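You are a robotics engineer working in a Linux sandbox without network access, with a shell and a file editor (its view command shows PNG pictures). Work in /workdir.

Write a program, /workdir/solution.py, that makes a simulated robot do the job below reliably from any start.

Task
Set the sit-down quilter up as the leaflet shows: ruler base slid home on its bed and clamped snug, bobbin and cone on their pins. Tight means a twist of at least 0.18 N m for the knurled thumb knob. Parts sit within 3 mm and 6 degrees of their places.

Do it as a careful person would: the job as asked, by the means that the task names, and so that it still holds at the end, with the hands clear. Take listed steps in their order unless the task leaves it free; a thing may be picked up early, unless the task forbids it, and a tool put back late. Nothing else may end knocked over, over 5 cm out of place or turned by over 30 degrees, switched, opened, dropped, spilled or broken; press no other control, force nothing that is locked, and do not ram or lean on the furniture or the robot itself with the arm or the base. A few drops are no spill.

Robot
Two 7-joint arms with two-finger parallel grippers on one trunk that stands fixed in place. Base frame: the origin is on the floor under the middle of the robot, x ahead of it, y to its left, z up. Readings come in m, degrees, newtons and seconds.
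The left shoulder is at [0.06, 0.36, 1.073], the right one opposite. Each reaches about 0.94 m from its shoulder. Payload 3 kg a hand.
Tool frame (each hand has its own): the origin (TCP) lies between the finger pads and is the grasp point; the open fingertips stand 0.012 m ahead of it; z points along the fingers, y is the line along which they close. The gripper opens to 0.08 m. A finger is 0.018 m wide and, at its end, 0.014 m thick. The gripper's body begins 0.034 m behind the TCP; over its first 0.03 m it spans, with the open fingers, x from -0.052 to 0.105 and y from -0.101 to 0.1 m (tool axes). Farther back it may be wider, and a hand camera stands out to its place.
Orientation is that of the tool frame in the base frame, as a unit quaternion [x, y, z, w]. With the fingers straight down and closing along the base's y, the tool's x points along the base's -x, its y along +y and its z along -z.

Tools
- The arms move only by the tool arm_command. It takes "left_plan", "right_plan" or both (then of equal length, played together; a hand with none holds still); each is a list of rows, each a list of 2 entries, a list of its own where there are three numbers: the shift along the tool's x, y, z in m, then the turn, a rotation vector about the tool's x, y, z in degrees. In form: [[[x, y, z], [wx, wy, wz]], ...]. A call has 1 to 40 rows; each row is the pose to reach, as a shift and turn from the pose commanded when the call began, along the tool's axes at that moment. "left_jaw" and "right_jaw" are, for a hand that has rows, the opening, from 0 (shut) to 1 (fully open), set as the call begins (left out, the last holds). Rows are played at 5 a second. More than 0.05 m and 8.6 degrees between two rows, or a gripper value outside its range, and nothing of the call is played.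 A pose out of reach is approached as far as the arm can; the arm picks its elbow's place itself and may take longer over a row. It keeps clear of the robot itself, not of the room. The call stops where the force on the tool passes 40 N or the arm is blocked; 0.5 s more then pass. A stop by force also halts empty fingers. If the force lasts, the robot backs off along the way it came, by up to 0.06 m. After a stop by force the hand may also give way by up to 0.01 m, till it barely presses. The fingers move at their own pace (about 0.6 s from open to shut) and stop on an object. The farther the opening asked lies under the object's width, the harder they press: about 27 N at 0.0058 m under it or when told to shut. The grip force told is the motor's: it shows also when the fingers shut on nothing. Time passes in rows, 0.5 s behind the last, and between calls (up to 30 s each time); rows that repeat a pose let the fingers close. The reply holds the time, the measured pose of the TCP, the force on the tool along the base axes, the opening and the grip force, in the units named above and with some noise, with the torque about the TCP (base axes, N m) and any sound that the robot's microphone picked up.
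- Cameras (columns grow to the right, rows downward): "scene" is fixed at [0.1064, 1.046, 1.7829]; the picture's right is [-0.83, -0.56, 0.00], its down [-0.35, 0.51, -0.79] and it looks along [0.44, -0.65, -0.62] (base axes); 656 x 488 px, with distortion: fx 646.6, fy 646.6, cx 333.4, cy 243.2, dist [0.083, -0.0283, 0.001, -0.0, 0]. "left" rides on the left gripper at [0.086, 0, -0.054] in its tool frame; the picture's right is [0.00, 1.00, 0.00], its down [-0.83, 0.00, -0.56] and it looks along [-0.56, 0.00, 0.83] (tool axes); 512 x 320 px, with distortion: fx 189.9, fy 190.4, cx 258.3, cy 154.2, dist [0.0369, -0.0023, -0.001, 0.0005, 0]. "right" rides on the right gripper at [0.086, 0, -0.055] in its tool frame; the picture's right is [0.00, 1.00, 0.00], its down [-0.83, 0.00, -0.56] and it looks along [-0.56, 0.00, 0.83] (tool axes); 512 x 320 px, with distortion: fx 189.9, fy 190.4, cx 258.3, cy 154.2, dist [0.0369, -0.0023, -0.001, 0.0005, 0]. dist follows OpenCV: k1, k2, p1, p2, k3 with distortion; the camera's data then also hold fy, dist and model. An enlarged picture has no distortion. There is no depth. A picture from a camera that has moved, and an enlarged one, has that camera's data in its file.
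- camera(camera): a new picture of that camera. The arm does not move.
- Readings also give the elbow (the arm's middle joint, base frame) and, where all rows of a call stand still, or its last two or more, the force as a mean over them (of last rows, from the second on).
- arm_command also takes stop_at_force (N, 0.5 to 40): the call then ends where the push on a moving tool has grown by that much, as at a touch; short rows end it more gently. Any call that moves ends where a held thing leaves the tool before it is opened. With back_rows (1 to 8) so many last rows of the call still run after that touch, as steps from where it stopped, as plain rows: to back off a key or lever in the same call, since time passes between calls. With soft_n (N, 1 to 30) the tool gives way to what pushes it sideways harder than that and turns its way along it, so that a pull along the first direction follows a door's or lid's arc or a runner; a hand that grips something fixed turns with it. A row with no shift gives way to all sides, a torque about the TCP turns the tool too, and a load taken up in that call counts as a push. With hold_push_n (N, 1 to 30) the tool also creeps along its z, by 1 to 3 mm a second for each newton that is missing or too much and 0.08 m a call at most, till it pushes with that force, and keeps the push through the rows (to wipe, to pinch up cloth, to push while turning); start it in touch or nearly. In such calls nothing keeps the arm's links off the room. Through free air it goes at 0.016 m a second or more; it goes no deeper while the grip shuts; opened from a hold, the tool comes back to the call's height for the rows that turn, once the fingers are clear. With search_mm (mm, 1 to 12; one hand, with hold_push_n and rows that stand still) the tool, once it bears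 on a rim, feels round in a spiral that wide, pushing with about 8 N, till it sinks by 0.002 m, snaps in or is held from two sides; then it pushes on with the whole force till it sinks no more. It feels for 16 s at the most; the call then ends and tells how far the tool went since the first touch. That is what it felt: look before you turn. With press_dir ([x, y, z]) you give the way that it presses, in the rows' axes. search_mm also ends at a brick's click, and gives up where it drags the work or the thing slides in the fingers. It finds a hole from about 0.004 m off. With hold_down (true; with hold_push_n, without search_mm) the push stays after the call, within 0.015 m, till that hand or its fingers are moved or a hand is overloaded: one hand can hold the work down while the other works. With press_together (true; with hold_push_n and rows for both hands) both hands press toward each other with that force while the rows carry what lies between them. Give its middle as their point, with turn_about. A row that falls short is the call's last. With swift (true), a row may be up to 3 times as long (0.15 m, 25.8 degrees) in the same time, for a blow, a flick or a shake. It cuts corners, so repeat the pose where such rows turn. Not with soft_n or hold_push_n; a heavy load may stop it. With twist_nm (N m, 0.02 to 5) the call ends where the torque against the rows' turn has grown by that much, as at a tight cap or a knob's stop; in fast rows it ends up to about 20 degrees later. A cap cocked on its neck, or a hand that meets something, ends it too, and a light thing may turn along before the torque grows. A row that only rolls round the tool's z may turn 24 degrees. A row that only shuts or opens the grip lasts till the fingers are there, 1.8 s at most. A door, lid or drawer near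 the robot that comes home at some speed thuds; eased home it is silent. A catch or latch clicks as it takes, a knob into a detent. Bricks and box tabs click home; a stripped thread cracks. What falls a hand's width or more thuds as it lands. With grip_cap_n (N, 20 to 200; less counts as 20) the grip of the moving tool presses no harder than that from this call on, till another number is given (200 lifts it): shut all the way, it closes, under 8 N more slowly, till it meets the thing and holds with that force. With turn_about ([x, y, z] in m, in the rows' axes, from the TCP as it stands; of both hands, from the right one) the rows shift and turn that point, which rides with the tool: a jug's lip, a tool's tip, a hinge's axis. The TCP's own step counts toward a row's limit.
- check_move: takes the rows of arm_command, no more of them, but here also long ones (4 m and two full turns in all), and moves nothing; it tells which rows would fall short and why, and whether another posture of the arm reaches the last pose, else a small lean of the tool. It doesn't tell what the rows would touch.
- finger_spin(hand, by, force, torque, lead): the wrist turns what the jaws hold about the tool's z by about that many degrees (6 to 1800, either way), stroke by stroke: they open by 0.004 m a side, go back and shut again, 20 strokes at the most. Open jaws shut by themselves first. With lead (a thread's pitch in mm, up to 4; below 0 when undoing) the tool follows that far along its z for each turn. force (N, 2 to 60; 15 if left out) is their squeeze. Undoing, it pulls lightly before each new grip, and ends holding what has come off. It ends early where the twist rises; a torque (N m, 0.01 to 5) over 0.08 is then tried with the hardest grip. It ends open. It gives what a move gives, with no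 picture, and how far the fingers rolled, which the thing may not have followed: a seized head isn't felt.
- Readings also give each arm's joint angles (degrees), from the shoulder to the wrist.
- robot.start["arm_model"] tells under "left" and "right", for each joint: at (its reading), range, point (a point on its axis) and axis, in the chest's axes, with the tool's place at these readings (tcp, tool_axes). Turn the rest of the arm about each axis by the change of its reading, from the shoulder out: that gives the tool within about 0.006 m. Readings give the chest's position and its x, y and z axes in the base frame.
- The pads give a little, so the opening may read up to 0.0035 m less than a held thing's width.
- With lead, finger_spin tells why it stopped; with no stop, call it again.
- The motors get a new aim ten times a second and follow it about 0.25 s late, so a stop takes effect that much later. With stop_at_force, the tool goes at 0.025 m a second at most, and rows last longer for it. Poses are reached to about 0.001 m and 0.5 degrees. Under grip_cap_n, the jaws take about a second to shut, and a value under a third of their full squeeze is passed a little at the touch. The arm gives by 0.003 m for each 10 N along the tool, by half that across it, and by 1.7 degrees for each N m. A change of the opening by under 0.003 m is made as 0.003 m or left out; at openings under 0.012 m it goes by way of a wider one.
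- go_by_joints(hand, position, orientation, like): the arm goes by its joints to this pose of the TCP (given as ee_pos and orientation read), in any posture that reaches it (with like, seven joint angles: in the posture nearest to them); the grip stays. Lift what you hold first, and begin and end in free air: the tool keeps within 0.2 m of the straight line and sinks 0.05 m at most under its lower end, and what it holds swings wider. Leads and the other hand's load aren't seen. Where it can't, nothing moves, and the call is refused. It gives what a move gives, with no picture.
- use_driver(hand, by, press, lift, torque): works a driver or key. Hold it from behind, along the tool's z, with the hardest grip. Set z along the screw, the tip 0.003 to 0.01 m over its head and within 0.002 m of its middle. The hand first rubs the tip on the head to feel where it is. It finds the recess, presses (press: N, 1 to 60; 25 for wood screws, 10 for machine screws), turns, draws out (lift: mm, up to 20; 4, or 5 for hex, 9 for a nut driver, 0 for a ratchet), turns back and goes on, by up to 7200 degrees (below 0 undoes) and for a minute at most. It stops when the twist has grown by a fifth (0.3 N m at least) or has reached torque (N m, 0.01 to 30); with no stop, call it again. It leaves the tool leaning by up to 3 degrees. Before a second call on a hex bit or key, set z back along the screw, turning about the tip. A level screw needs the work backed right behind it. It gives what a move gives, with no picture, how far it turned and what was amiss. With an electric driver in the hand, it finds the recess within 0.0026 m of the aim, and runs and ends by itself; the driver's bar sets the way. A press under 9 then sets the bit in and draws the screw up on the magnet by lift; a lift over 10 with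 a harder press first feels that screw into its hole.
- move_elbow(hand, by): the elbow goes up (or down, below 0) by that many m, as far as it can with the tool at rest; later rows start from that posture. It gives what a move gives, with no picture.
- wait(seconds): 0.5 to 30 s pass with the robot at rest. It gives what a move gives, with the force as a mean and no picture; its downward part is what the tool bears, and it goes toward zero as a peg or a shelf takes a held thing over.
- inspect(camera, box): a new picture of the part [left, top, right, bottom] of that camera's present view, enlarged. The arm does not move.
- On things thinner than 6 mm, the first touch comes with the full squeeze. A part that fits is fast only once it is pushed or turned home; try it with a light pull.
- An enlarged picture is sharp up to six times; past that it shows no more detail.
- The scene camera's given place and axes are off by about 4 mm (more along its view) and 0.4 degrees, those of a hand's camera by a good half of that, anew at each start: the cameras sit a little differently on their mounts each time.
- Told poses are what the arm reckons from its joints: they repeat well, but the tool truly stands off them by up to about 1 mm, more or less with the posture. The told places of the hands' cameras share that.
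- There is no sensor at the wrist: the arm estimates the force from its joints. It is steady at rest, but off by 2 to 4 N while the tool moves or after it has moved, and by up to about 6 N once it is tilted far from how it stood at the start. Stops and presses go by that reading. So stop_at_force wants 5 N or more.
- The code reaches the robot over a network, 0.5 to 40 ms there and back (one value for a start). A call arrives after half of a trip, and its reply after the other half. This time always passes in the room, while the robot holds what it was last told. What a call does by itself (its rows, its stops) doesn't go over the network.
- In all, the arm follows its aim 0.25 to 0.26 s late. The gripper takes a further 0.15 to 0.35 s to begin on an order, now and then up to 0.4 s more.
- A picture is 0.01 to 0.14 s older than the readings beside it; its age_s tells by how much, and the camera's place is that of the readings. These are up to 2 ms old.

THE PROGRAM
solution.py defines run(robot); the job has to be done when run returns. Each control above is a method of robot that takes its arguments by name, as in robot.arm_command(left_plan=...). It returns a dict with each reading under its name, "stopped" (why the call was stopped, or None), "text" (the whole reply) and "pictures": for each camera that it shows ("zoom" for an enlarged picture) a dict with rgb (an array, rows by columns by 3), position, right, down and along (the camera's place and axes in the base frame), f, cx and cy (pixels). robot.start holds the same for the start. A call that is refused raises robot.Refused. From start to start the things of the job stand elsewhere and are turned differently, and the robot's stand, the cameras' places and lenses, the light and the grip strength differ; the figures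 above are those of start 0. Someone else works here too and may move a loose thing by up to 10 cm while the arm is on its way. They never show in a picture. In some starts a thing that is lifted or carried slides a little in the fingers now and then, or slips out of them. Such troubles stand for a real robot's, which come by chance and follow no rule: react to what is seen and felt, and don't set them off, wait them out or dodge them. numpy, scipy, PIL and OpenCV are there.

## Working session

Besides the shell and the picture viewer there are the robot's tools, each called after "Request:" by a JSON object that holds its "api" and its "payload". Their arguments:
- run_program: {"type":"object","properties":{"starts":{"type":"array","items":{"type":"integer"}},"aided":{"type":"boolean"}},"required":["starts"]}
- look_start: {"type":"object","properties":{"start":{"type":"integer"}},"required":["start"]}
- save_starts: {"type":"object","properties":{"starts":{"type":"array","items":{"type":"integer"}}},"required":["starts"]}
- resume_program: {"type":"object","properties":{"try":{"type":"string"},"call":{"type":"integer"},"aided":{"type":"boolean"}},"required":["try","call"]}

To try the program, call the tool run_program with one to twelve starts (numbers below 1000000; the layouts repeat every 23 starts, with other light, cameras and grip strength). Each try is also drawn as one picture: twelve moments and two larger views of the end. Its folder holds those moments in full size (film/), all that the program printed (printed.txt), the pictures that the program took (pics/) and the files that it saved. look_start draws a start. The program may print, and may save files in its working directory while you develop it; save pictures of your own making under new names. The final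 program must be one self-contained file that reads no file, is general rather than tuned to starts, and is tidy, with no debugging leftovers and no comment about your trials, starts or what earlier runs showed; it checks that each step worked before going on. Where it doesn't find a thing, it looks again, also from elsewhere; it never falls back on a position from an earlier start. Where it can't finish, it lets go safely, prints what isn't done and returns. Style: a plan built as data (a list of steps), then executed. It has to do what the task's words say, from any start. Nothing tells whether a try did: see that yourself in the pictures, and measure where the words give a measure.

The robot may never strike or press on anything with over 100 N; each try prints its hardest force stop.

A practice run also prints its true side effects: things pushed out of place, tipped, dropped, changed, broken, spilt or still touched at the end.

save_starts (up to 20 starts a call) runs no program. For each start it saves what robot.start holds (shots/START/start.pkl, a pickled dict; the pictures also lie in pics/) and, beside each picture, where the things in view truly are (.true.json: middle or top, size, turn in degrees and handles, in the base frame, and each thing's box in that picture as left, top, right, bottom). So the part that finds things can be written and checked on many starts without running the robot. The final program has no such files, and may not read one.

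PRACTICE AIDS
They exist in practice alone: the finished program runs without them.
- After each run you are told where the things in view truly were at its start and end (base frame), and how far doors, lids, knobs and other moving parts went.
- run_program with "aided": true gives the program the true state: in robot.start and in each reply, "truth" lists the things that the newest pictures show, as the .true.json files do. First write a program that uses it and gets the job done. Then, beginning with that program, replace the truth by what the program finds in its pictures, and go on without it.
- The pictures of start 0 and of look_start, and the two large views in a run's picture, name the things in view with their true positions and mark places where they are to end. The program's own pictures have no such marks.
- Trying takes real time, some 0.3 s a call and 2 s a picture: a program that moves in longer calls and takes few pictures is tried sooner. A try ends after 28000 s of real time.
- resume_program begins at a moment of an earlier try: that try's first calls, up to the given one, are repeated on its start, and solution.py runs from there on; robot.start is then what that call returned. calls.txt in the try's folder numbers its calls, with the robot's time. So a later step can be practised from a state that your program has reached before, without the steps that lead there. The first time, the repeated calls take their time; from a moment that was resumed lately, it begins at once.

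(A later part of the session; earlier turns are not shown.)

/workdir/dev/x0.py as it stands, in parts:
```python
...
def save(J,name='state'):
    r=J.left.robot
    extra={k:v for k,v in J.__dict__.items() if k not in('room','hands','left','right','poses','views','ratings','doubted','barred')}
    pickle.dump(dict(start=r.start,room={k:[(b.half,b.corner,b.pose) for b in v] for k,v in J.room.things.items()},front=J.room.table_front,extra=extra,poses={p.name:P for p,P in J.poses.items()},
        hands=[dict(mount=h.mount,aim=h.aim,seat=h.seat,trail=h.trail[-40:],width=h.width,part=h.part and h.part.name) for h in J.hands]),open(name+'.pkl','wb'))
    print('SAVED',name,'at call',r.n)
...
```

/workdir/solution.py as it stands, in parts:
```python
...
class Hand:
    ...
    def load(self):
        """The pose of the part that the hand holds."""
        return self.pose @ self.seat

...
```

Request:
{"api": "run_program", "payload": {"starts": [120,121,122,123,124,125,126,127,128,129]}}

```text
start 120: the program ran to its end; ended at 1312 s after 677 calls; force stops 0; side effects: none; picture: runs/068_start120/film.png
truly, at the start (base frame, m): slotted ruler base middle [0.701, 0.585, 0.783], turned 121.0 degrees; clamp jaw middle [0.624, 0.322, 0.761], turned -108.0 degrees; thrust washer middle [0.604, 0.258, 0.758], turned -108.0 degrees; brass bobbin middle [0.592, 0.121, 0.745], turned -121.0 degrees; quilting thread cone middle [0.837, -0.152, 0.79], turned 61.0 degrees; knurled thumb knob middle [0.588, 0.208, 0.772], turned -108.0 degrees; small ribbed board middle [0.608, 0.269, 0.75], turned -108.0 degrees
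truly, at the end (base frame, m): slotted ruler base middle [0.792, 0.249, 0.842], turned -90.0 degrees; clamp jaw middle [0.734, 0.22, 0.836], turned -90.0 degrees; thrust washer middle [0.726, 0.219, 0.811], turned 90.0 degrees; brass bobbin middle [0.625, 0.04, 0.779], turned -121.0 degrees; quilting thread cone middle [0.63, -0.046, 0.812], turned 61.0 degrees; knurled thumb knob middle [0.7, 0.219, 0.812], turned -90.0 degrees; yellow plug middle [0.606, -0.508, 0.747], turned 90.0 degrees; black plug middle [0.608, -0.442, 0.747], turned 90.0 degrees
Step 1: find the machine and its parts.
Step 2: clear the way.
Step 3: put the ruler base on the bed.
Step 4: slide the ruler base home.
Step 5: put the clamp jaw on its rods.
Step 6: put the washer on the stud.
Step 7: put the knob on the stud.
Step 8: tighten the knob.
Step 9: set the clamp jaw straight.
Step 10: see that the ruler base is still home.
Step 11: put the bobbin on its pin.
Step 12: put the cone on its pin.
Step 13: take the hands clear.
The quilter is set up.

start 121: the program ran to its end; ended at 1176 s after 634 calls; force stops 0; side effects: none; picture: runs/068_start121/film.png
truly, at the start (base frame, m): slotted ruler base middle [0.746, 0.361, 0.783], turned 68.0 degrees; clamp jaw middle [0.654, 0.119, 0.761], turned -91.0 degrees; thrust washer middle [0.653, 0.052, 0.758], turned -91.0 degrees; brass bobbin middle [0.704, -0.074, 0.745], turned -74.0 degrees; quilting thread cone middle [0.792, -0.384, 0.79], turned 44.0 degrees; knurled thumb knob middle [0.652, 0.0, 0.772], turned -91.0 degrees
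truly, at the end (base frame, m): slotted ruler base middle [0.792, 0.049, 0.842], turned -90.0 degrees; clamp jaw middle [0.734, 0.02, 0.836], turned -90.0 degrees; thrust washer middle [0.726, 0.018, 0.811], turned 90.0 degrees; brass bobbin middle [0.626, -0.16, 0.779], turned 80.0 degrees; quilting thread cone middle [0.63, -0.245, 0.812], turned 43.0 degrees; knurled thumb knob middle [0.699, 0.018, 0.812], turned -90.0 degrees; black plug middle [0.608, -0.558, 0.747], turned 90.0 degrees; black plug middle [0.608, -0.642, 0.747], turned 90.0 degrees
Step 1: find the machine and its parts.
Step 2: clear the way.
  Setback: the right arm was stopped on its way (stopped (right hand): the held thing left the tool; the commanded pose is now the measured one).
Step 3: put the ruler base on the bed.
Step 4: slide the ruler base home.
Step 5: put the clamp jaw on its rods.
Step 6: put the washer on the stud.
Step 7: put the knob on the stud.
Step 8: tighten the knob.
Step 9: set the clamp jaw straight.
Step 10: see that the ruler base is still home.
Step 11: put the bobbin on its pin.
Step 12: put the cone on its pin.
Step 13: take the hands clear.
The quilter is set up.

start 122: the program ran to its end; ended at 1294 s after 683 calls; force stops 0; side effects: none; picture: runs/068_start122/film.png
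truly, at the start (base frame, m): slotted ruler base middle [0.719, 0.347, 0.783], turned 87.0 degrees; clamp jaw middle [0.58, 0.118, 0.761], turned -90.0 degrees; thrust washer middle [0.58, 0.051, 0.758], turned -90.0 degrees; brass bobbin middle [0.701, 0.048, 0.745], turned 52.0 degrees; quilting thread cone middle [0.594, -0.092, 0.79], turned -127.0 degrees; knurled thumb knob middle [0.58, -0.001, 0.772], turned -90.0 degrees
truly, at the end (base frame, m): slotted ruler base middle [0.792, 0.049, 0.842], turned -90.0 degrees; clamp jaw middle [0.734, 0.02, 0.836], turned -90.0 degrees; thrust washer middle [0.726, 0.019, 0.811], turned -90.0 degrees; brass bobbin middle [0.625, -0.16, 0.779], turned 51.0 degrees; quilting thread cone middle [0.63, -0.245, 0.812], turned -127.0 degrees; knurled thumb knob middle [0.699, 0.019, 0.812], turned -90.0 degrees; black plug middle [0.608, -0.558, 0.747], turned 90.0 degrees; black plug middle [0.608, -0.642, 0.747], turned 90.0 degrees
Step 1: find the machine and its parts.
Step 2: clear the way.
Step 3: put the ruler base on the bed.
Step 4: slide the ruler base home.
Step 5: put the clamp jaw on its rods.
Step 6: put the washer on the stud.
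Step 7: put the knob on the stud.
Step 8: tighten the knob.
Step 9: set the clamp jaw straight.
Step 10: see that the ruler base is still home.
Step 11: put the bobbin on its pin.
Step 12: put the cone on its pin.
Step 13: take the hands clear.
The quilter is set up.

start 123: the program ran to its end; ended at 1650 s after 858 calls; force stops 0; side effects: none; picture: runs/068_start123/film.png
truly, at the start (base frame, m): slotted ruler base middle [0.84, 0.322, 0.783], turned 98.0 degrees; clamp jaw middle [0.736, 0.057, 0.761], turned -113.0 degrees; thrust washer middle [0.71, -0.005, 0.758], turned -113.0 degrees; brass bobbin middle [0.787, -0.15, 0.745], turned -37.0 degrees; quilting thread cone middle [0.787, -0.46, 0.79], turned -38.0 degrees; knurled thumb knob middle [0.689, -0.053, 0.772], turned -113.0 degrees
truly, at the end (base frame, m): slotted ruler base middle [0.892, -0.001, 0.842], turned -90.0 degrees; clamp jaw middle [0.834, -0.03, 0.836], turned -90.0 degrees; thrust washer middle [0.827, -0.031, 0.811], turned -90.0 degrees; brass bobbin middle [0.725, -0.21, 0.779], turned -36.0 degrees; quilting thread cone middle [0.73, -0.295, 0.812], turned -38.0 degrees; knurled thumb knob middle [0.8, -0.031, 0.812], turned 90.0 degrees
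Step 1: find the machine and its parts.
Step 2: clear the way.
Step 3: put the ruler base on the bed.
Step 4: slide the ruler base home.
Step 5: put the clamp jaw on its rods.
Step 6: put the washer on the stud.
Step 7: put the knob on the stud.
Step 8: tighten the knob.
  Setback: the knob does not come tight.
Step 9: set the clamp jaw straight.
Step 10: see that the ruler base is still home.
Step 11: put the bobbin on its pin.
Step 12: put the cone on its pin.
Step 13: take the hands clear.
The quilter is set up.

start 124: the program ran to its end; ended at 1180 s after 649 calls; force stops 0; side effects: none; picture: runs/068_start124/film.png
truly, at the start (base frame, m): slotted ruler base middle [0.671, 0.244, 0.783], turned 89.0 degrees; clamp jaw middle [0.592, 0.061, 0.761], turned -90.0 degrees; thrust washer middle [0.592, -0.006, 0.758], turned -90.0 degrees; brass bobbin middle [0.683, -0.105, 0.745], turned 2.0 degrees; quilting thread cone middle [0.618, -0.141, 0.79], turned 21.0 degrees; knurled thumb knob middle [0.592, -0.058, 0.772], turned -90.0 degrees
truly, at the end (base frame, m): slotted ruler base middle [0.792, -0.051, 0.842], turned -90.0 degrees; clamp jaw middle [0.734, -0.08, 0.836], turned -90.0 degrees; thrust washer middle [0.726, -0.081, 0.811], turned 92.0 degrees; brass bobbin middle [0.625, -0.26, 0.779], turned -10.0 degrees; quilting thread cone middle [0.63, -0.345, 0.812], turned 21.0 degrees; knurled thumb knob middle [0.7, -0.081, 0.812], turned -90.0 degrees; black plug middle [0.608, -0.658, 0.747], turned 90.0 degrees
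Step 1: find the machine and its parts.
Step 2: clear the way.
Step 3: put the ruler base on the bed.
Step 4: slide the ruler base home.
Step 5: put the clamp jaw on its rods.
Step 6: put the washer on the stud.
Step 7: put the knob on the stud.
Step 8: tighten the knob.
Step 9: set the clamp jaw straight.
Step 10: see that the ruler base is still home.
Step 11: put the bobbin on its pin.
Step 12: put the cone on its pin.
Step 13: take the hands clear.
The quilter is set up.

start 125: the program ran to its end; ended at 768 s after 573 calls; force stops 0; side effects: none; picture: runs/068_start125/film.png
truly, at the start (base frame, m): slotted ruler base middle [0.675, 0.417, 0.783], turned 116.0 degrees; clamp jaw middle [0.668, 0.215, 0.761], turned -88.0 degrees; thrust washer middle [0.67, 0.148, 0.758], turned -88.0 degrees; brass bobbin middle [0.859, -0.22, 0.745], turned -133.0 degrees; quilting thread cone middle [0.688, -0.04, 0.79], turned 42.0 degrees; knurled thumb knob middle [0.672, 0.096, 0.772], turned -88.0 degrees; small ribbed board middle [0.67, 0.16, 0.75], turned -88.0 degrees
truly, at the end (base frame, m): slotted ruler base middle [0.793, 0.099, 0.842], turned -90.0 degrees; clamp jaw middle [0.734, 0.071, 0.836], turned -90.0 degrees; thrust washer middle [0.784, 0.085, 0.742], turned 10.0 degrees; brass bobbin middle [0.856, -0.292, 0.745], turned -127.0 degrees; quilting thread cone middle [0.679, -0.331, 0.79], turned 38.0 degrees; knurled thumb knob middle [0.56, 0.02, 0.754], turned -56.0 degrees; black plug middle [0.608, -0.508, 0.747], turned 90.0 degrees; black plug middle [0.608, -0.592, 0.747], turned 90.0 degrees; yellow plug middle [0.606, -0.658, 0.747], turned 90.0 degrees
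Step 1: find the machine and its parts.
Step 2: clear the way.
Step 3: put the ruler base on the bed.
Step 4: slide the ruler base home.
Step 5: put the clamp jaw on its rods.
Step 6: put the washer on the stud.
  Setback: the left arm was stopped on its way (stopped (left hand): the held thing left the tool; the commanded pose is now the measured one).
  Setback: no hand can bring the washer to its place.
  Setback: no hand can bring the washer to its place.
  Setback: no hand can bring the washer to its place.
  Setback: no hand can bring the washer to its place.
  Setback: no hand can bring the washer to its place.
Stopped: no hand can bring the washer to its place. Not done: put the washer on the stud; put the knob on the stud; tighten the knob; set the clamp jaw straight; see that the ruler base is still home; put the bobbin on its pin; put the cone on its pin; take the hands clear.

start 126: the program ran to its end; ended at 1473 s after 796 calls; force stops 0; side effects: none; picture: runs/068_start126/film.png
truly, at the start (base frame, m): slotted ruler base middle [0.767, 0.369, 0.783], turned 110.0 degrees; clamp jaw middle [0.662, 0.089, 0.761], turned -88.0 degrees; thrust washer middle [0.665, 0.022, 0.758], turned -88.0 degrees; brass bobbin middle [0.879, 0.148, 0.745], turned -59.0 degrees; quilting thread cone middle [0.74, -0.37, 0.79], turned -1.0 degrees; knurled thumb knob middle [0.667, -0.03, 0.772], turned -88.0 degrees
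truly, at the end (base frame, m): slotted ruler base middle [0.792, 0.049, 0.842], turned -90.0 degrees; clamp jaw middle [0.734, 0.02, 0.836], turned -90.0 degrees; thrust washer middle [0.726, 0.019, 0.811], turned 90.0 degrees; brass bobbin middle [0.625, -0.16, 0.779], turned -7.0 degrees; quilting thread cone middle [0.63, -0.244, 0.812], turned 8.0 degrees; knurled thumb knob middle [0.699, 0.019, 0.812], turned -90.0 degrees; black plug middle [0.608, -0.558, 0.747], turned 90.0 degrees; black plug middle [0.608, -0.642, 0.747], turned 90.0 degrees
Step 1: find the machine and its parts.
Step 2: clear the way.
Step 3: put the ruler base on the bed.
Step 4: slide the ruler base home.
Step 5: put the clamp jaw on its rods.
  Setback: the right hand did not get through (stopped in row 5 (right hand): the held thing left the tool; the commanded pose is now the measured one).
Step 6: put the washer on the stud.
Step 7: put the knob on the stud.
Step 8: tighten the knob.
Step 9: set the clamp jaw straight.
Step 10: see that the ruler base is still home.
Step 11: put the bobbin on its pin.
Step 12: put the cone on its pin.
  Setback: the right hand did not get through (stopped in row 5 (right hand): the held thing left the tool; the commanded pose is now the measured one).
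Step 13: take the hands clear.
The quilter is set up.

start 127: the program ran to its end; ended at 1282 s after 643 calls; force stops 0; side effects: none; picture: runs/068_start127/film.png
truly, at the start (base frame, m): slotted ruler base middle [0.771, 0.41, 0.783], turned 88.0 degrees; clamp jaw middle [0.752, 0.227, 0.761], turned -102.0 degrees; thrust washer middle [0.738, 0.161, 0.758], turned -102.0 degrees; brass bobbin middle [0.674, 0.02, 0.745], turned 105.0 degrees; quilting thread cone middle [0.693, -0.355, 0.79], turned -160.0 degrees; knurled thumb knob middle [0.728, 0.111, 0.772], turned -102.0 degrees
truly, at the end (base frame, m): slotted ruler base middle [0.842, 0.099, 0.842], turned -90.0 degrees; clamp jaw middle [0.784, 0.069, 0.836], turned -90.0 degrees; thrust washer middle [0.776, 0.068, 0.811], turned 90.0 degrees; brass bobbin middle [0.676, -0.11, 0.779], turned 96.0 degrees; quilting thread cone middle [0.68, -0.195, 0.812], turned -160.0 degrees; knurled thumb knob middle [0.75, 0.068, 0.812], turned 90.0 degrees; black plug middle [0.658, -0.508, 0.747], turned 90.0 degrees; black plug middle [0.658, -0.592, 0.747], turned 90.0 degrees
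Step 1: find the machine and its parts.
Step 2: clear the way.
Step 3: put the ruler base on the bed.
Step 4: slide the ruler base home.
Step 5: put the clamp jaw on its rods.
Step 6: put the washer on the stud.
Step 7: put the knob on the stud.
Step 8: tighten the knob.
Step 9: set the clamp jaw straight.
Step 10: see that the ruler base is still home.
Step 11: put the bobbin on its pin.
Step 12: put the cone on its pin.
Step 13: take the hands clear.
The quilter is set up.

start 128: the program ran to its end; ended at 1349 s after 707 calls; force stops 0; side effects: none; picture: runs/068_start128/film.png
truly, at the start (base frame, m): slotted ruler base middle [0.787, 0.332, 0.783], turned 123.0 degrees; clamp jaw middle [0.737, 0.052, 0.761], turned -127.0 degrees; thrust washer middle [0.697, -0.002, 0.758], turned -127.0 degrees; brass bobbin middle [0.744, -0.146, 0.745], turned -66.0 degrees; quilting thread cone middle [0.776, -0.449, 0.79], turned -176.0 degrees; knurled thumb knob middle [0.666, -0.044, 0.772], turned -127.0 degrees
truly, at the end (base frame, m): slotted ruler base middle [0.842, -0.001, 0.842], turned -90.0 degrees; clamp jaw middle [0.784, -0.03, 0.836], turned -90.0 degrees; thrust washer middle [0.776, -0.031, 0.811], turned 90.0 degrees; brass bobbin middle [0.675, -0.21, 0.779], turned -95.0 degrees; quilting thread cone middle [0.68, -0.295, 0.812], turned -175.0 degrees; knurled thumb knob middle [0.749, -0.031, 0.812], turned -90.0 degrees
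Step 1: find the machine and its parts.
Step 2: clear the way.
Step 3: put the ruler base on the bed.
Step 4: slide the ruler base home.
Step 5: put the clamp jaw on its rods.
Step 6: put the washer on the stud.
Step 7: put the knob on the stud.
Step 8: tighten the knob.
Step 9: set the clamp jaw straight.
Step 10: see that the ruler base is still home.
Step 11: put the bobbin on its pin.
Step 12: put the cone on its pin.
Step 13: take the hands clear.
The quilter is set up.

start 129: the program ran to its end; ended at 1396 s after 743 calls; force stops 0; side effects: none; picture: runs/068_start129/film.png
truly, at the start (base frame, m): slotted ruler base middle [0.703, 0.547, 0.783], turned 107.0 degrees; clamp jaw middle [0.645, 0.338, 0.761], turned -86.0 degrees; thrust washer middle [0.65, 0.271, 0.758], turned -86.0 degrees; brass bobbin middle [0.656, 0.127, 0.745], turned 20.0 degrees; quilting thread cone middle [0.817, -0.161, 0.79], turned -175.0 degrees; knurled thumb knob middle [0.654, 0.219, 0.772], turned -86.0 degrees
truly, at the end (base frame, m): slotted ruler base middle [0.792, 0.249, 0.842], turned -90.0 degrees; clamp jaw middle [0.734, 0.221, 0.836], turned -90.0 degrees; thrust washer middle [0.726, 0.219, 0.811], turned 90.0 degrees; brass bobbin middle [0.625, 0.04, 0.779], turned 21.0 degrees; quilting thread cone middle [0.63, -0.044, 0.812], turned -176.0 degrees; knurled thumb knob middle [0.7, 0.22, 0.812], turned -90.0 degrees; yellow plug middle [0.606, -0.508, 0.747], turned 90.0 degrees; black plug middle [0.608, -0.442, 0.747], turned 90.0 degrees
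Step 1: find the machine and its parts.
Step 2: clear the way.
Step 3: put the ruler base on the bed.
  Setback: the left arm was stopped on its way (stopped (left hand): the held thing left the tool; the commanded pose is now the measured one).
Step 4: slide the ruler base home.
Step 5: put the clamp jaw on its rods.
Step 6: put the washer on the stud.
Step 7: put the knob on the stud.
  Setback: the left arm was stopped on its way (stopped (left hand): the held thing left the tool; the commanded pose is now the measured one).
Step 8: tighten the knob.
Step 9: set the clamp jaw straight.
Step 10: see that the ruler base is still home.
Step 11: put the bobbin on its pin.
Step 12: put the cone on its pin.
Step 13: take the hands clear.
The quilter is set up.
```

```bash
cd /workdir/runs; python3 - <<'EOF'
from PIL import Image, ImageDraw
M=Image.new('RGB',(1600,1500))
for k,s in enumerate(range(120,130)):
    im=Image.open(f'068_start{s}/film.png').convert('RGB').crop((0,600,1280,1000)).resize((800,250))
    ImageDraw.Draw(im).text((4,4),str(s),fill=(255,255,255)); M.paste(im,(800*(k%2),250*(k//2)))
M.crop((0,0,1600,1250)).save('/workdir/pics/a.png')
import glob,json
ims=[]
for s in range(120,130):
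    fs=sorted(glob.glob(f'068_start{s}/pics/*_zoom.json'))
    # the front view of the clamp taken after tightening
    best=[f for f in fs if (lambda d: d['along'][0]>0.9 and d['along'][2]>-0.45 and 400<d['f']<700)(json.load(open(f)))]
    if best and s!=125:
        im=Image.open(best[-1][:-4]+'png').convert('RGB').resize((512,320)); ImageDraw.Draw(im).text((4,4),f'{s} {best[-1][-13:-10]}',fill=(255,255,0)); ims.append(im)
M=Image.new('RGB',(1536,960))
for k,im in enumerate(ims): M.paste(im,(512*(k%3),320*(k//3)))
M.save('/workdir/pics/b.png')
EOF
cd /workdir; cmp solution.py runs/068_start120/solution.py && echo same; grep -n "#" solution.py | grep -v "# -----" | cut -c1-150; grep -nE "open\(|pickle|truth|sleep|import " solution.py
```

```text
same
115:# Balls that cover the links: link, centre in its frame, radius.
578:# The machine: origin on the table under the middle of the bed's free end, x to the back, y off that end.
606:# The leaflet: origin in the middle of its lower edge. Unless it is made out, all room that it may take is kept clear.
615:# The ruler base: origin on the plate's underside at the end of its slot, with the machine's axes when it is on.
676:# The jaw: origin in the middle of the face marked OUT, y toward its top.
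688:# The turned parts: origin in the middle of the face that they stand on.
706:# The board that the clamp's parts are laid out on: origin under the jaw, by which it is found.
734:TURNINGS = (0, 1), (0, 0), (1, 1)  # a carried thing turns all along its way, at the start or at the end
845:    # Readings
879:    # Looking
924:    # Straight moves
966:    # Planning
1300:# Where a camera stands and what it looks at to search the table (the machine's frame).
1306:# Ways round the machine's ends, before its bed and past its pins.
1546:# The openings, rolls and tilts with which the fingers press on a part: one of them on a round part, both on the jaw.
1549:# How far a hand may step aside and back to see past what it holds.
1924:# Where the gripped edge passes while the base is turned over: x, y, z, yaw and pitch (180 is upside down).
1928:# How far off the bed's end the base is: before it goes on, where the hand lets go of it, and at home.
2106:# Once the pads slip on the tight knob, at least this much of their twist (N m) lasts after a stroke has ended.
2108:WRIST_GIVE = 1.7  # degrees for each N m
2289:# For each pin: the seat under it, its length and its outlines.
2291:# Where parts may wait (the machine's frame), and how they are set down there.
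2298:# A jaw that lies face down is stood up, if need be after it has been turned round on the table.
2301:# The cone is tall and rolls: it is best carried low, between the pins and the machine's column.
2:import collections
3:import functools
4:import heapq
5:import itertools
6:import operator
8:import cv2
9:import numpy as np
10:from scipy import ndimage
11:from scipy.spatial.transform import Rotation
```

View /workdir/pics/a.png

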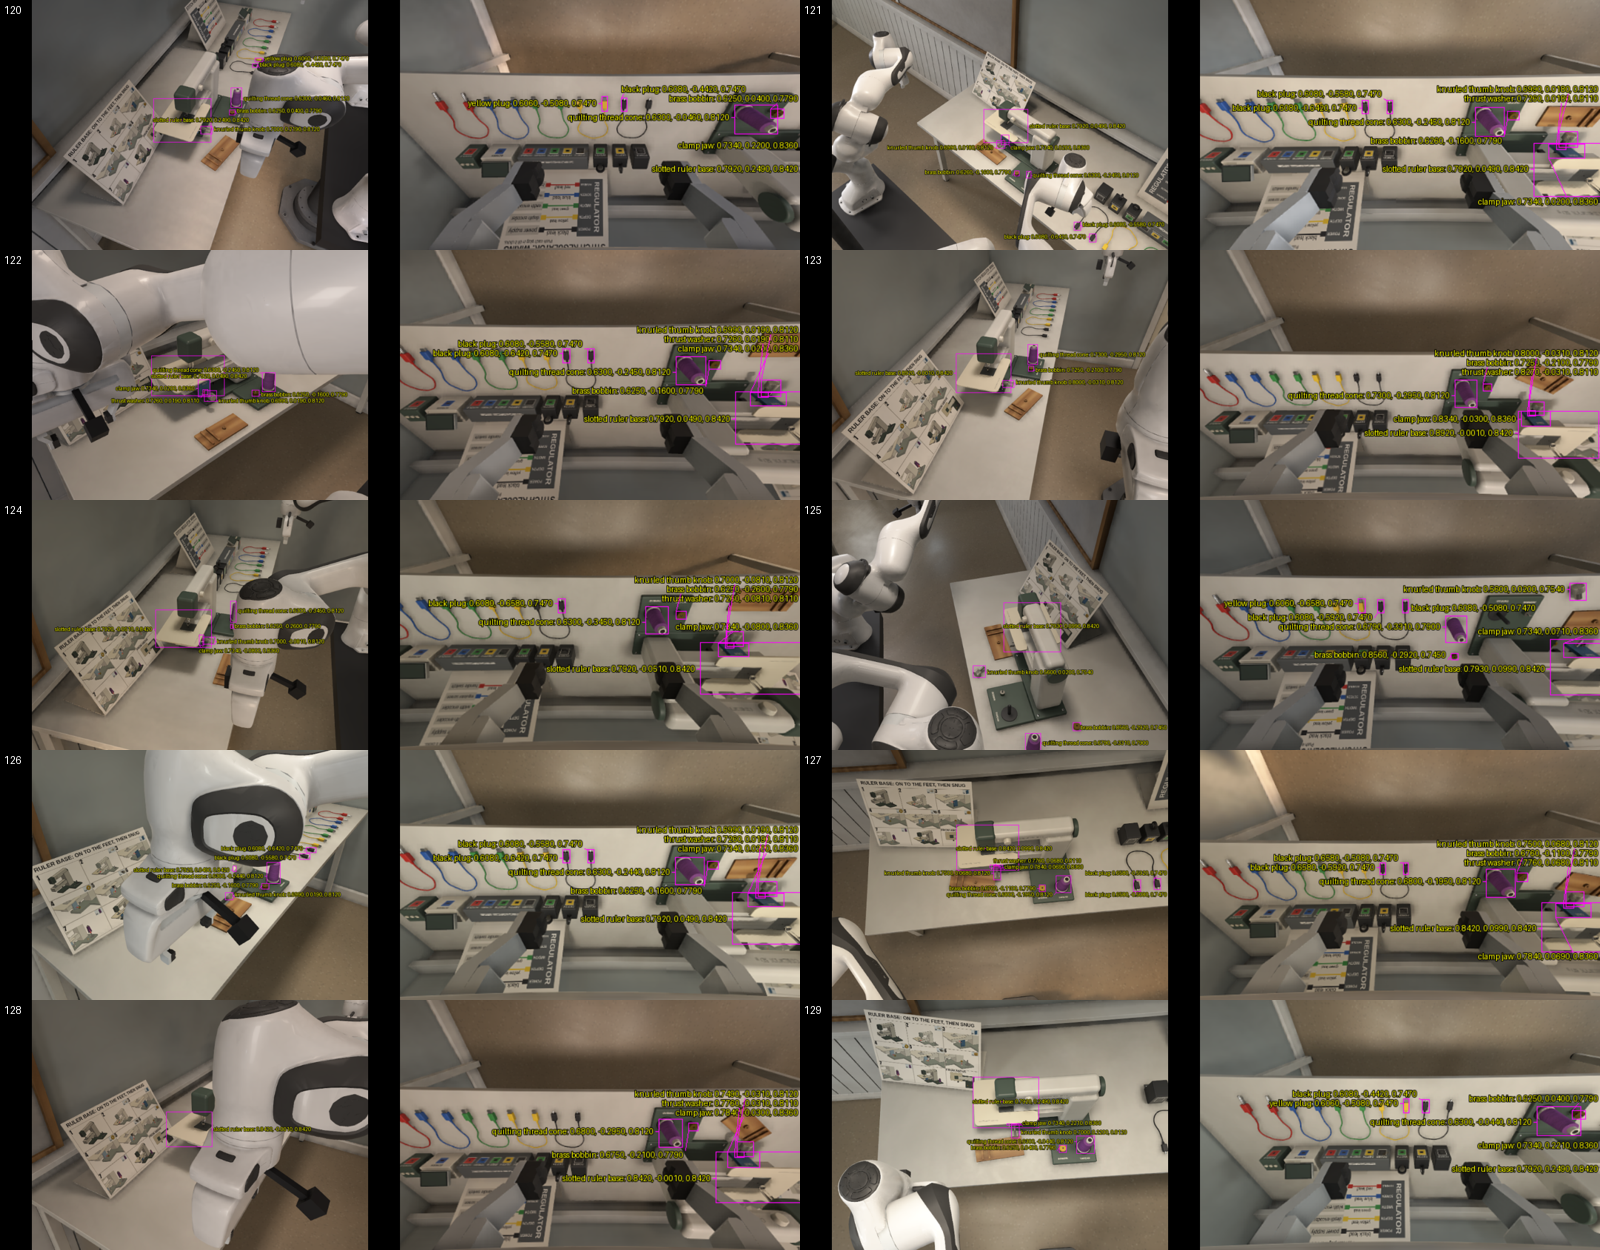

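View /workdir/pics/b.png

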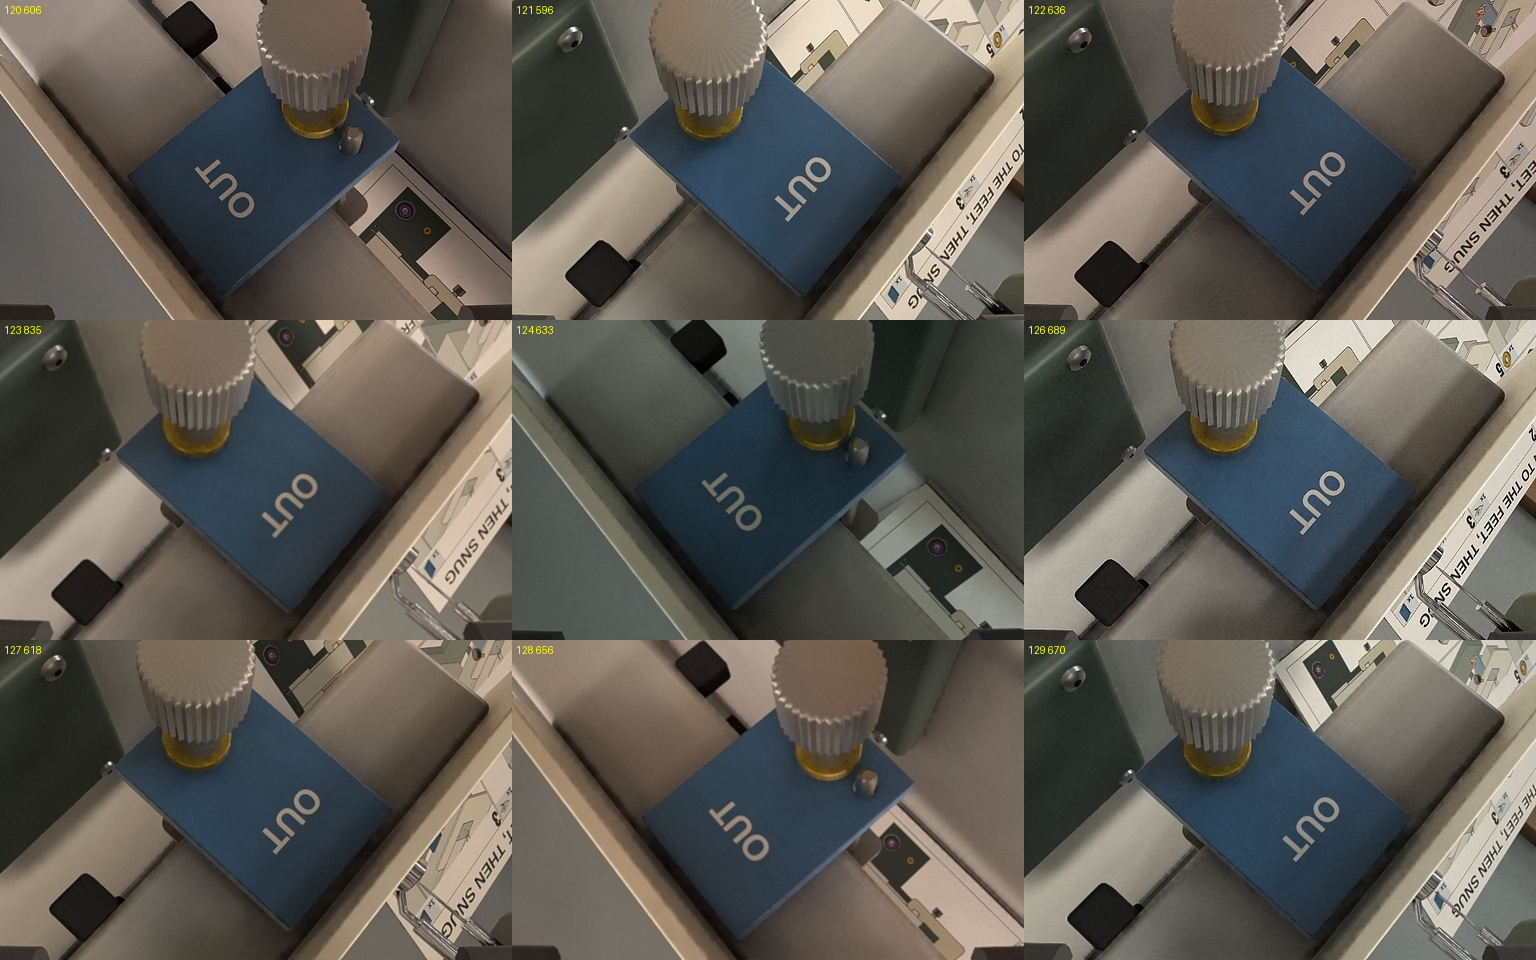

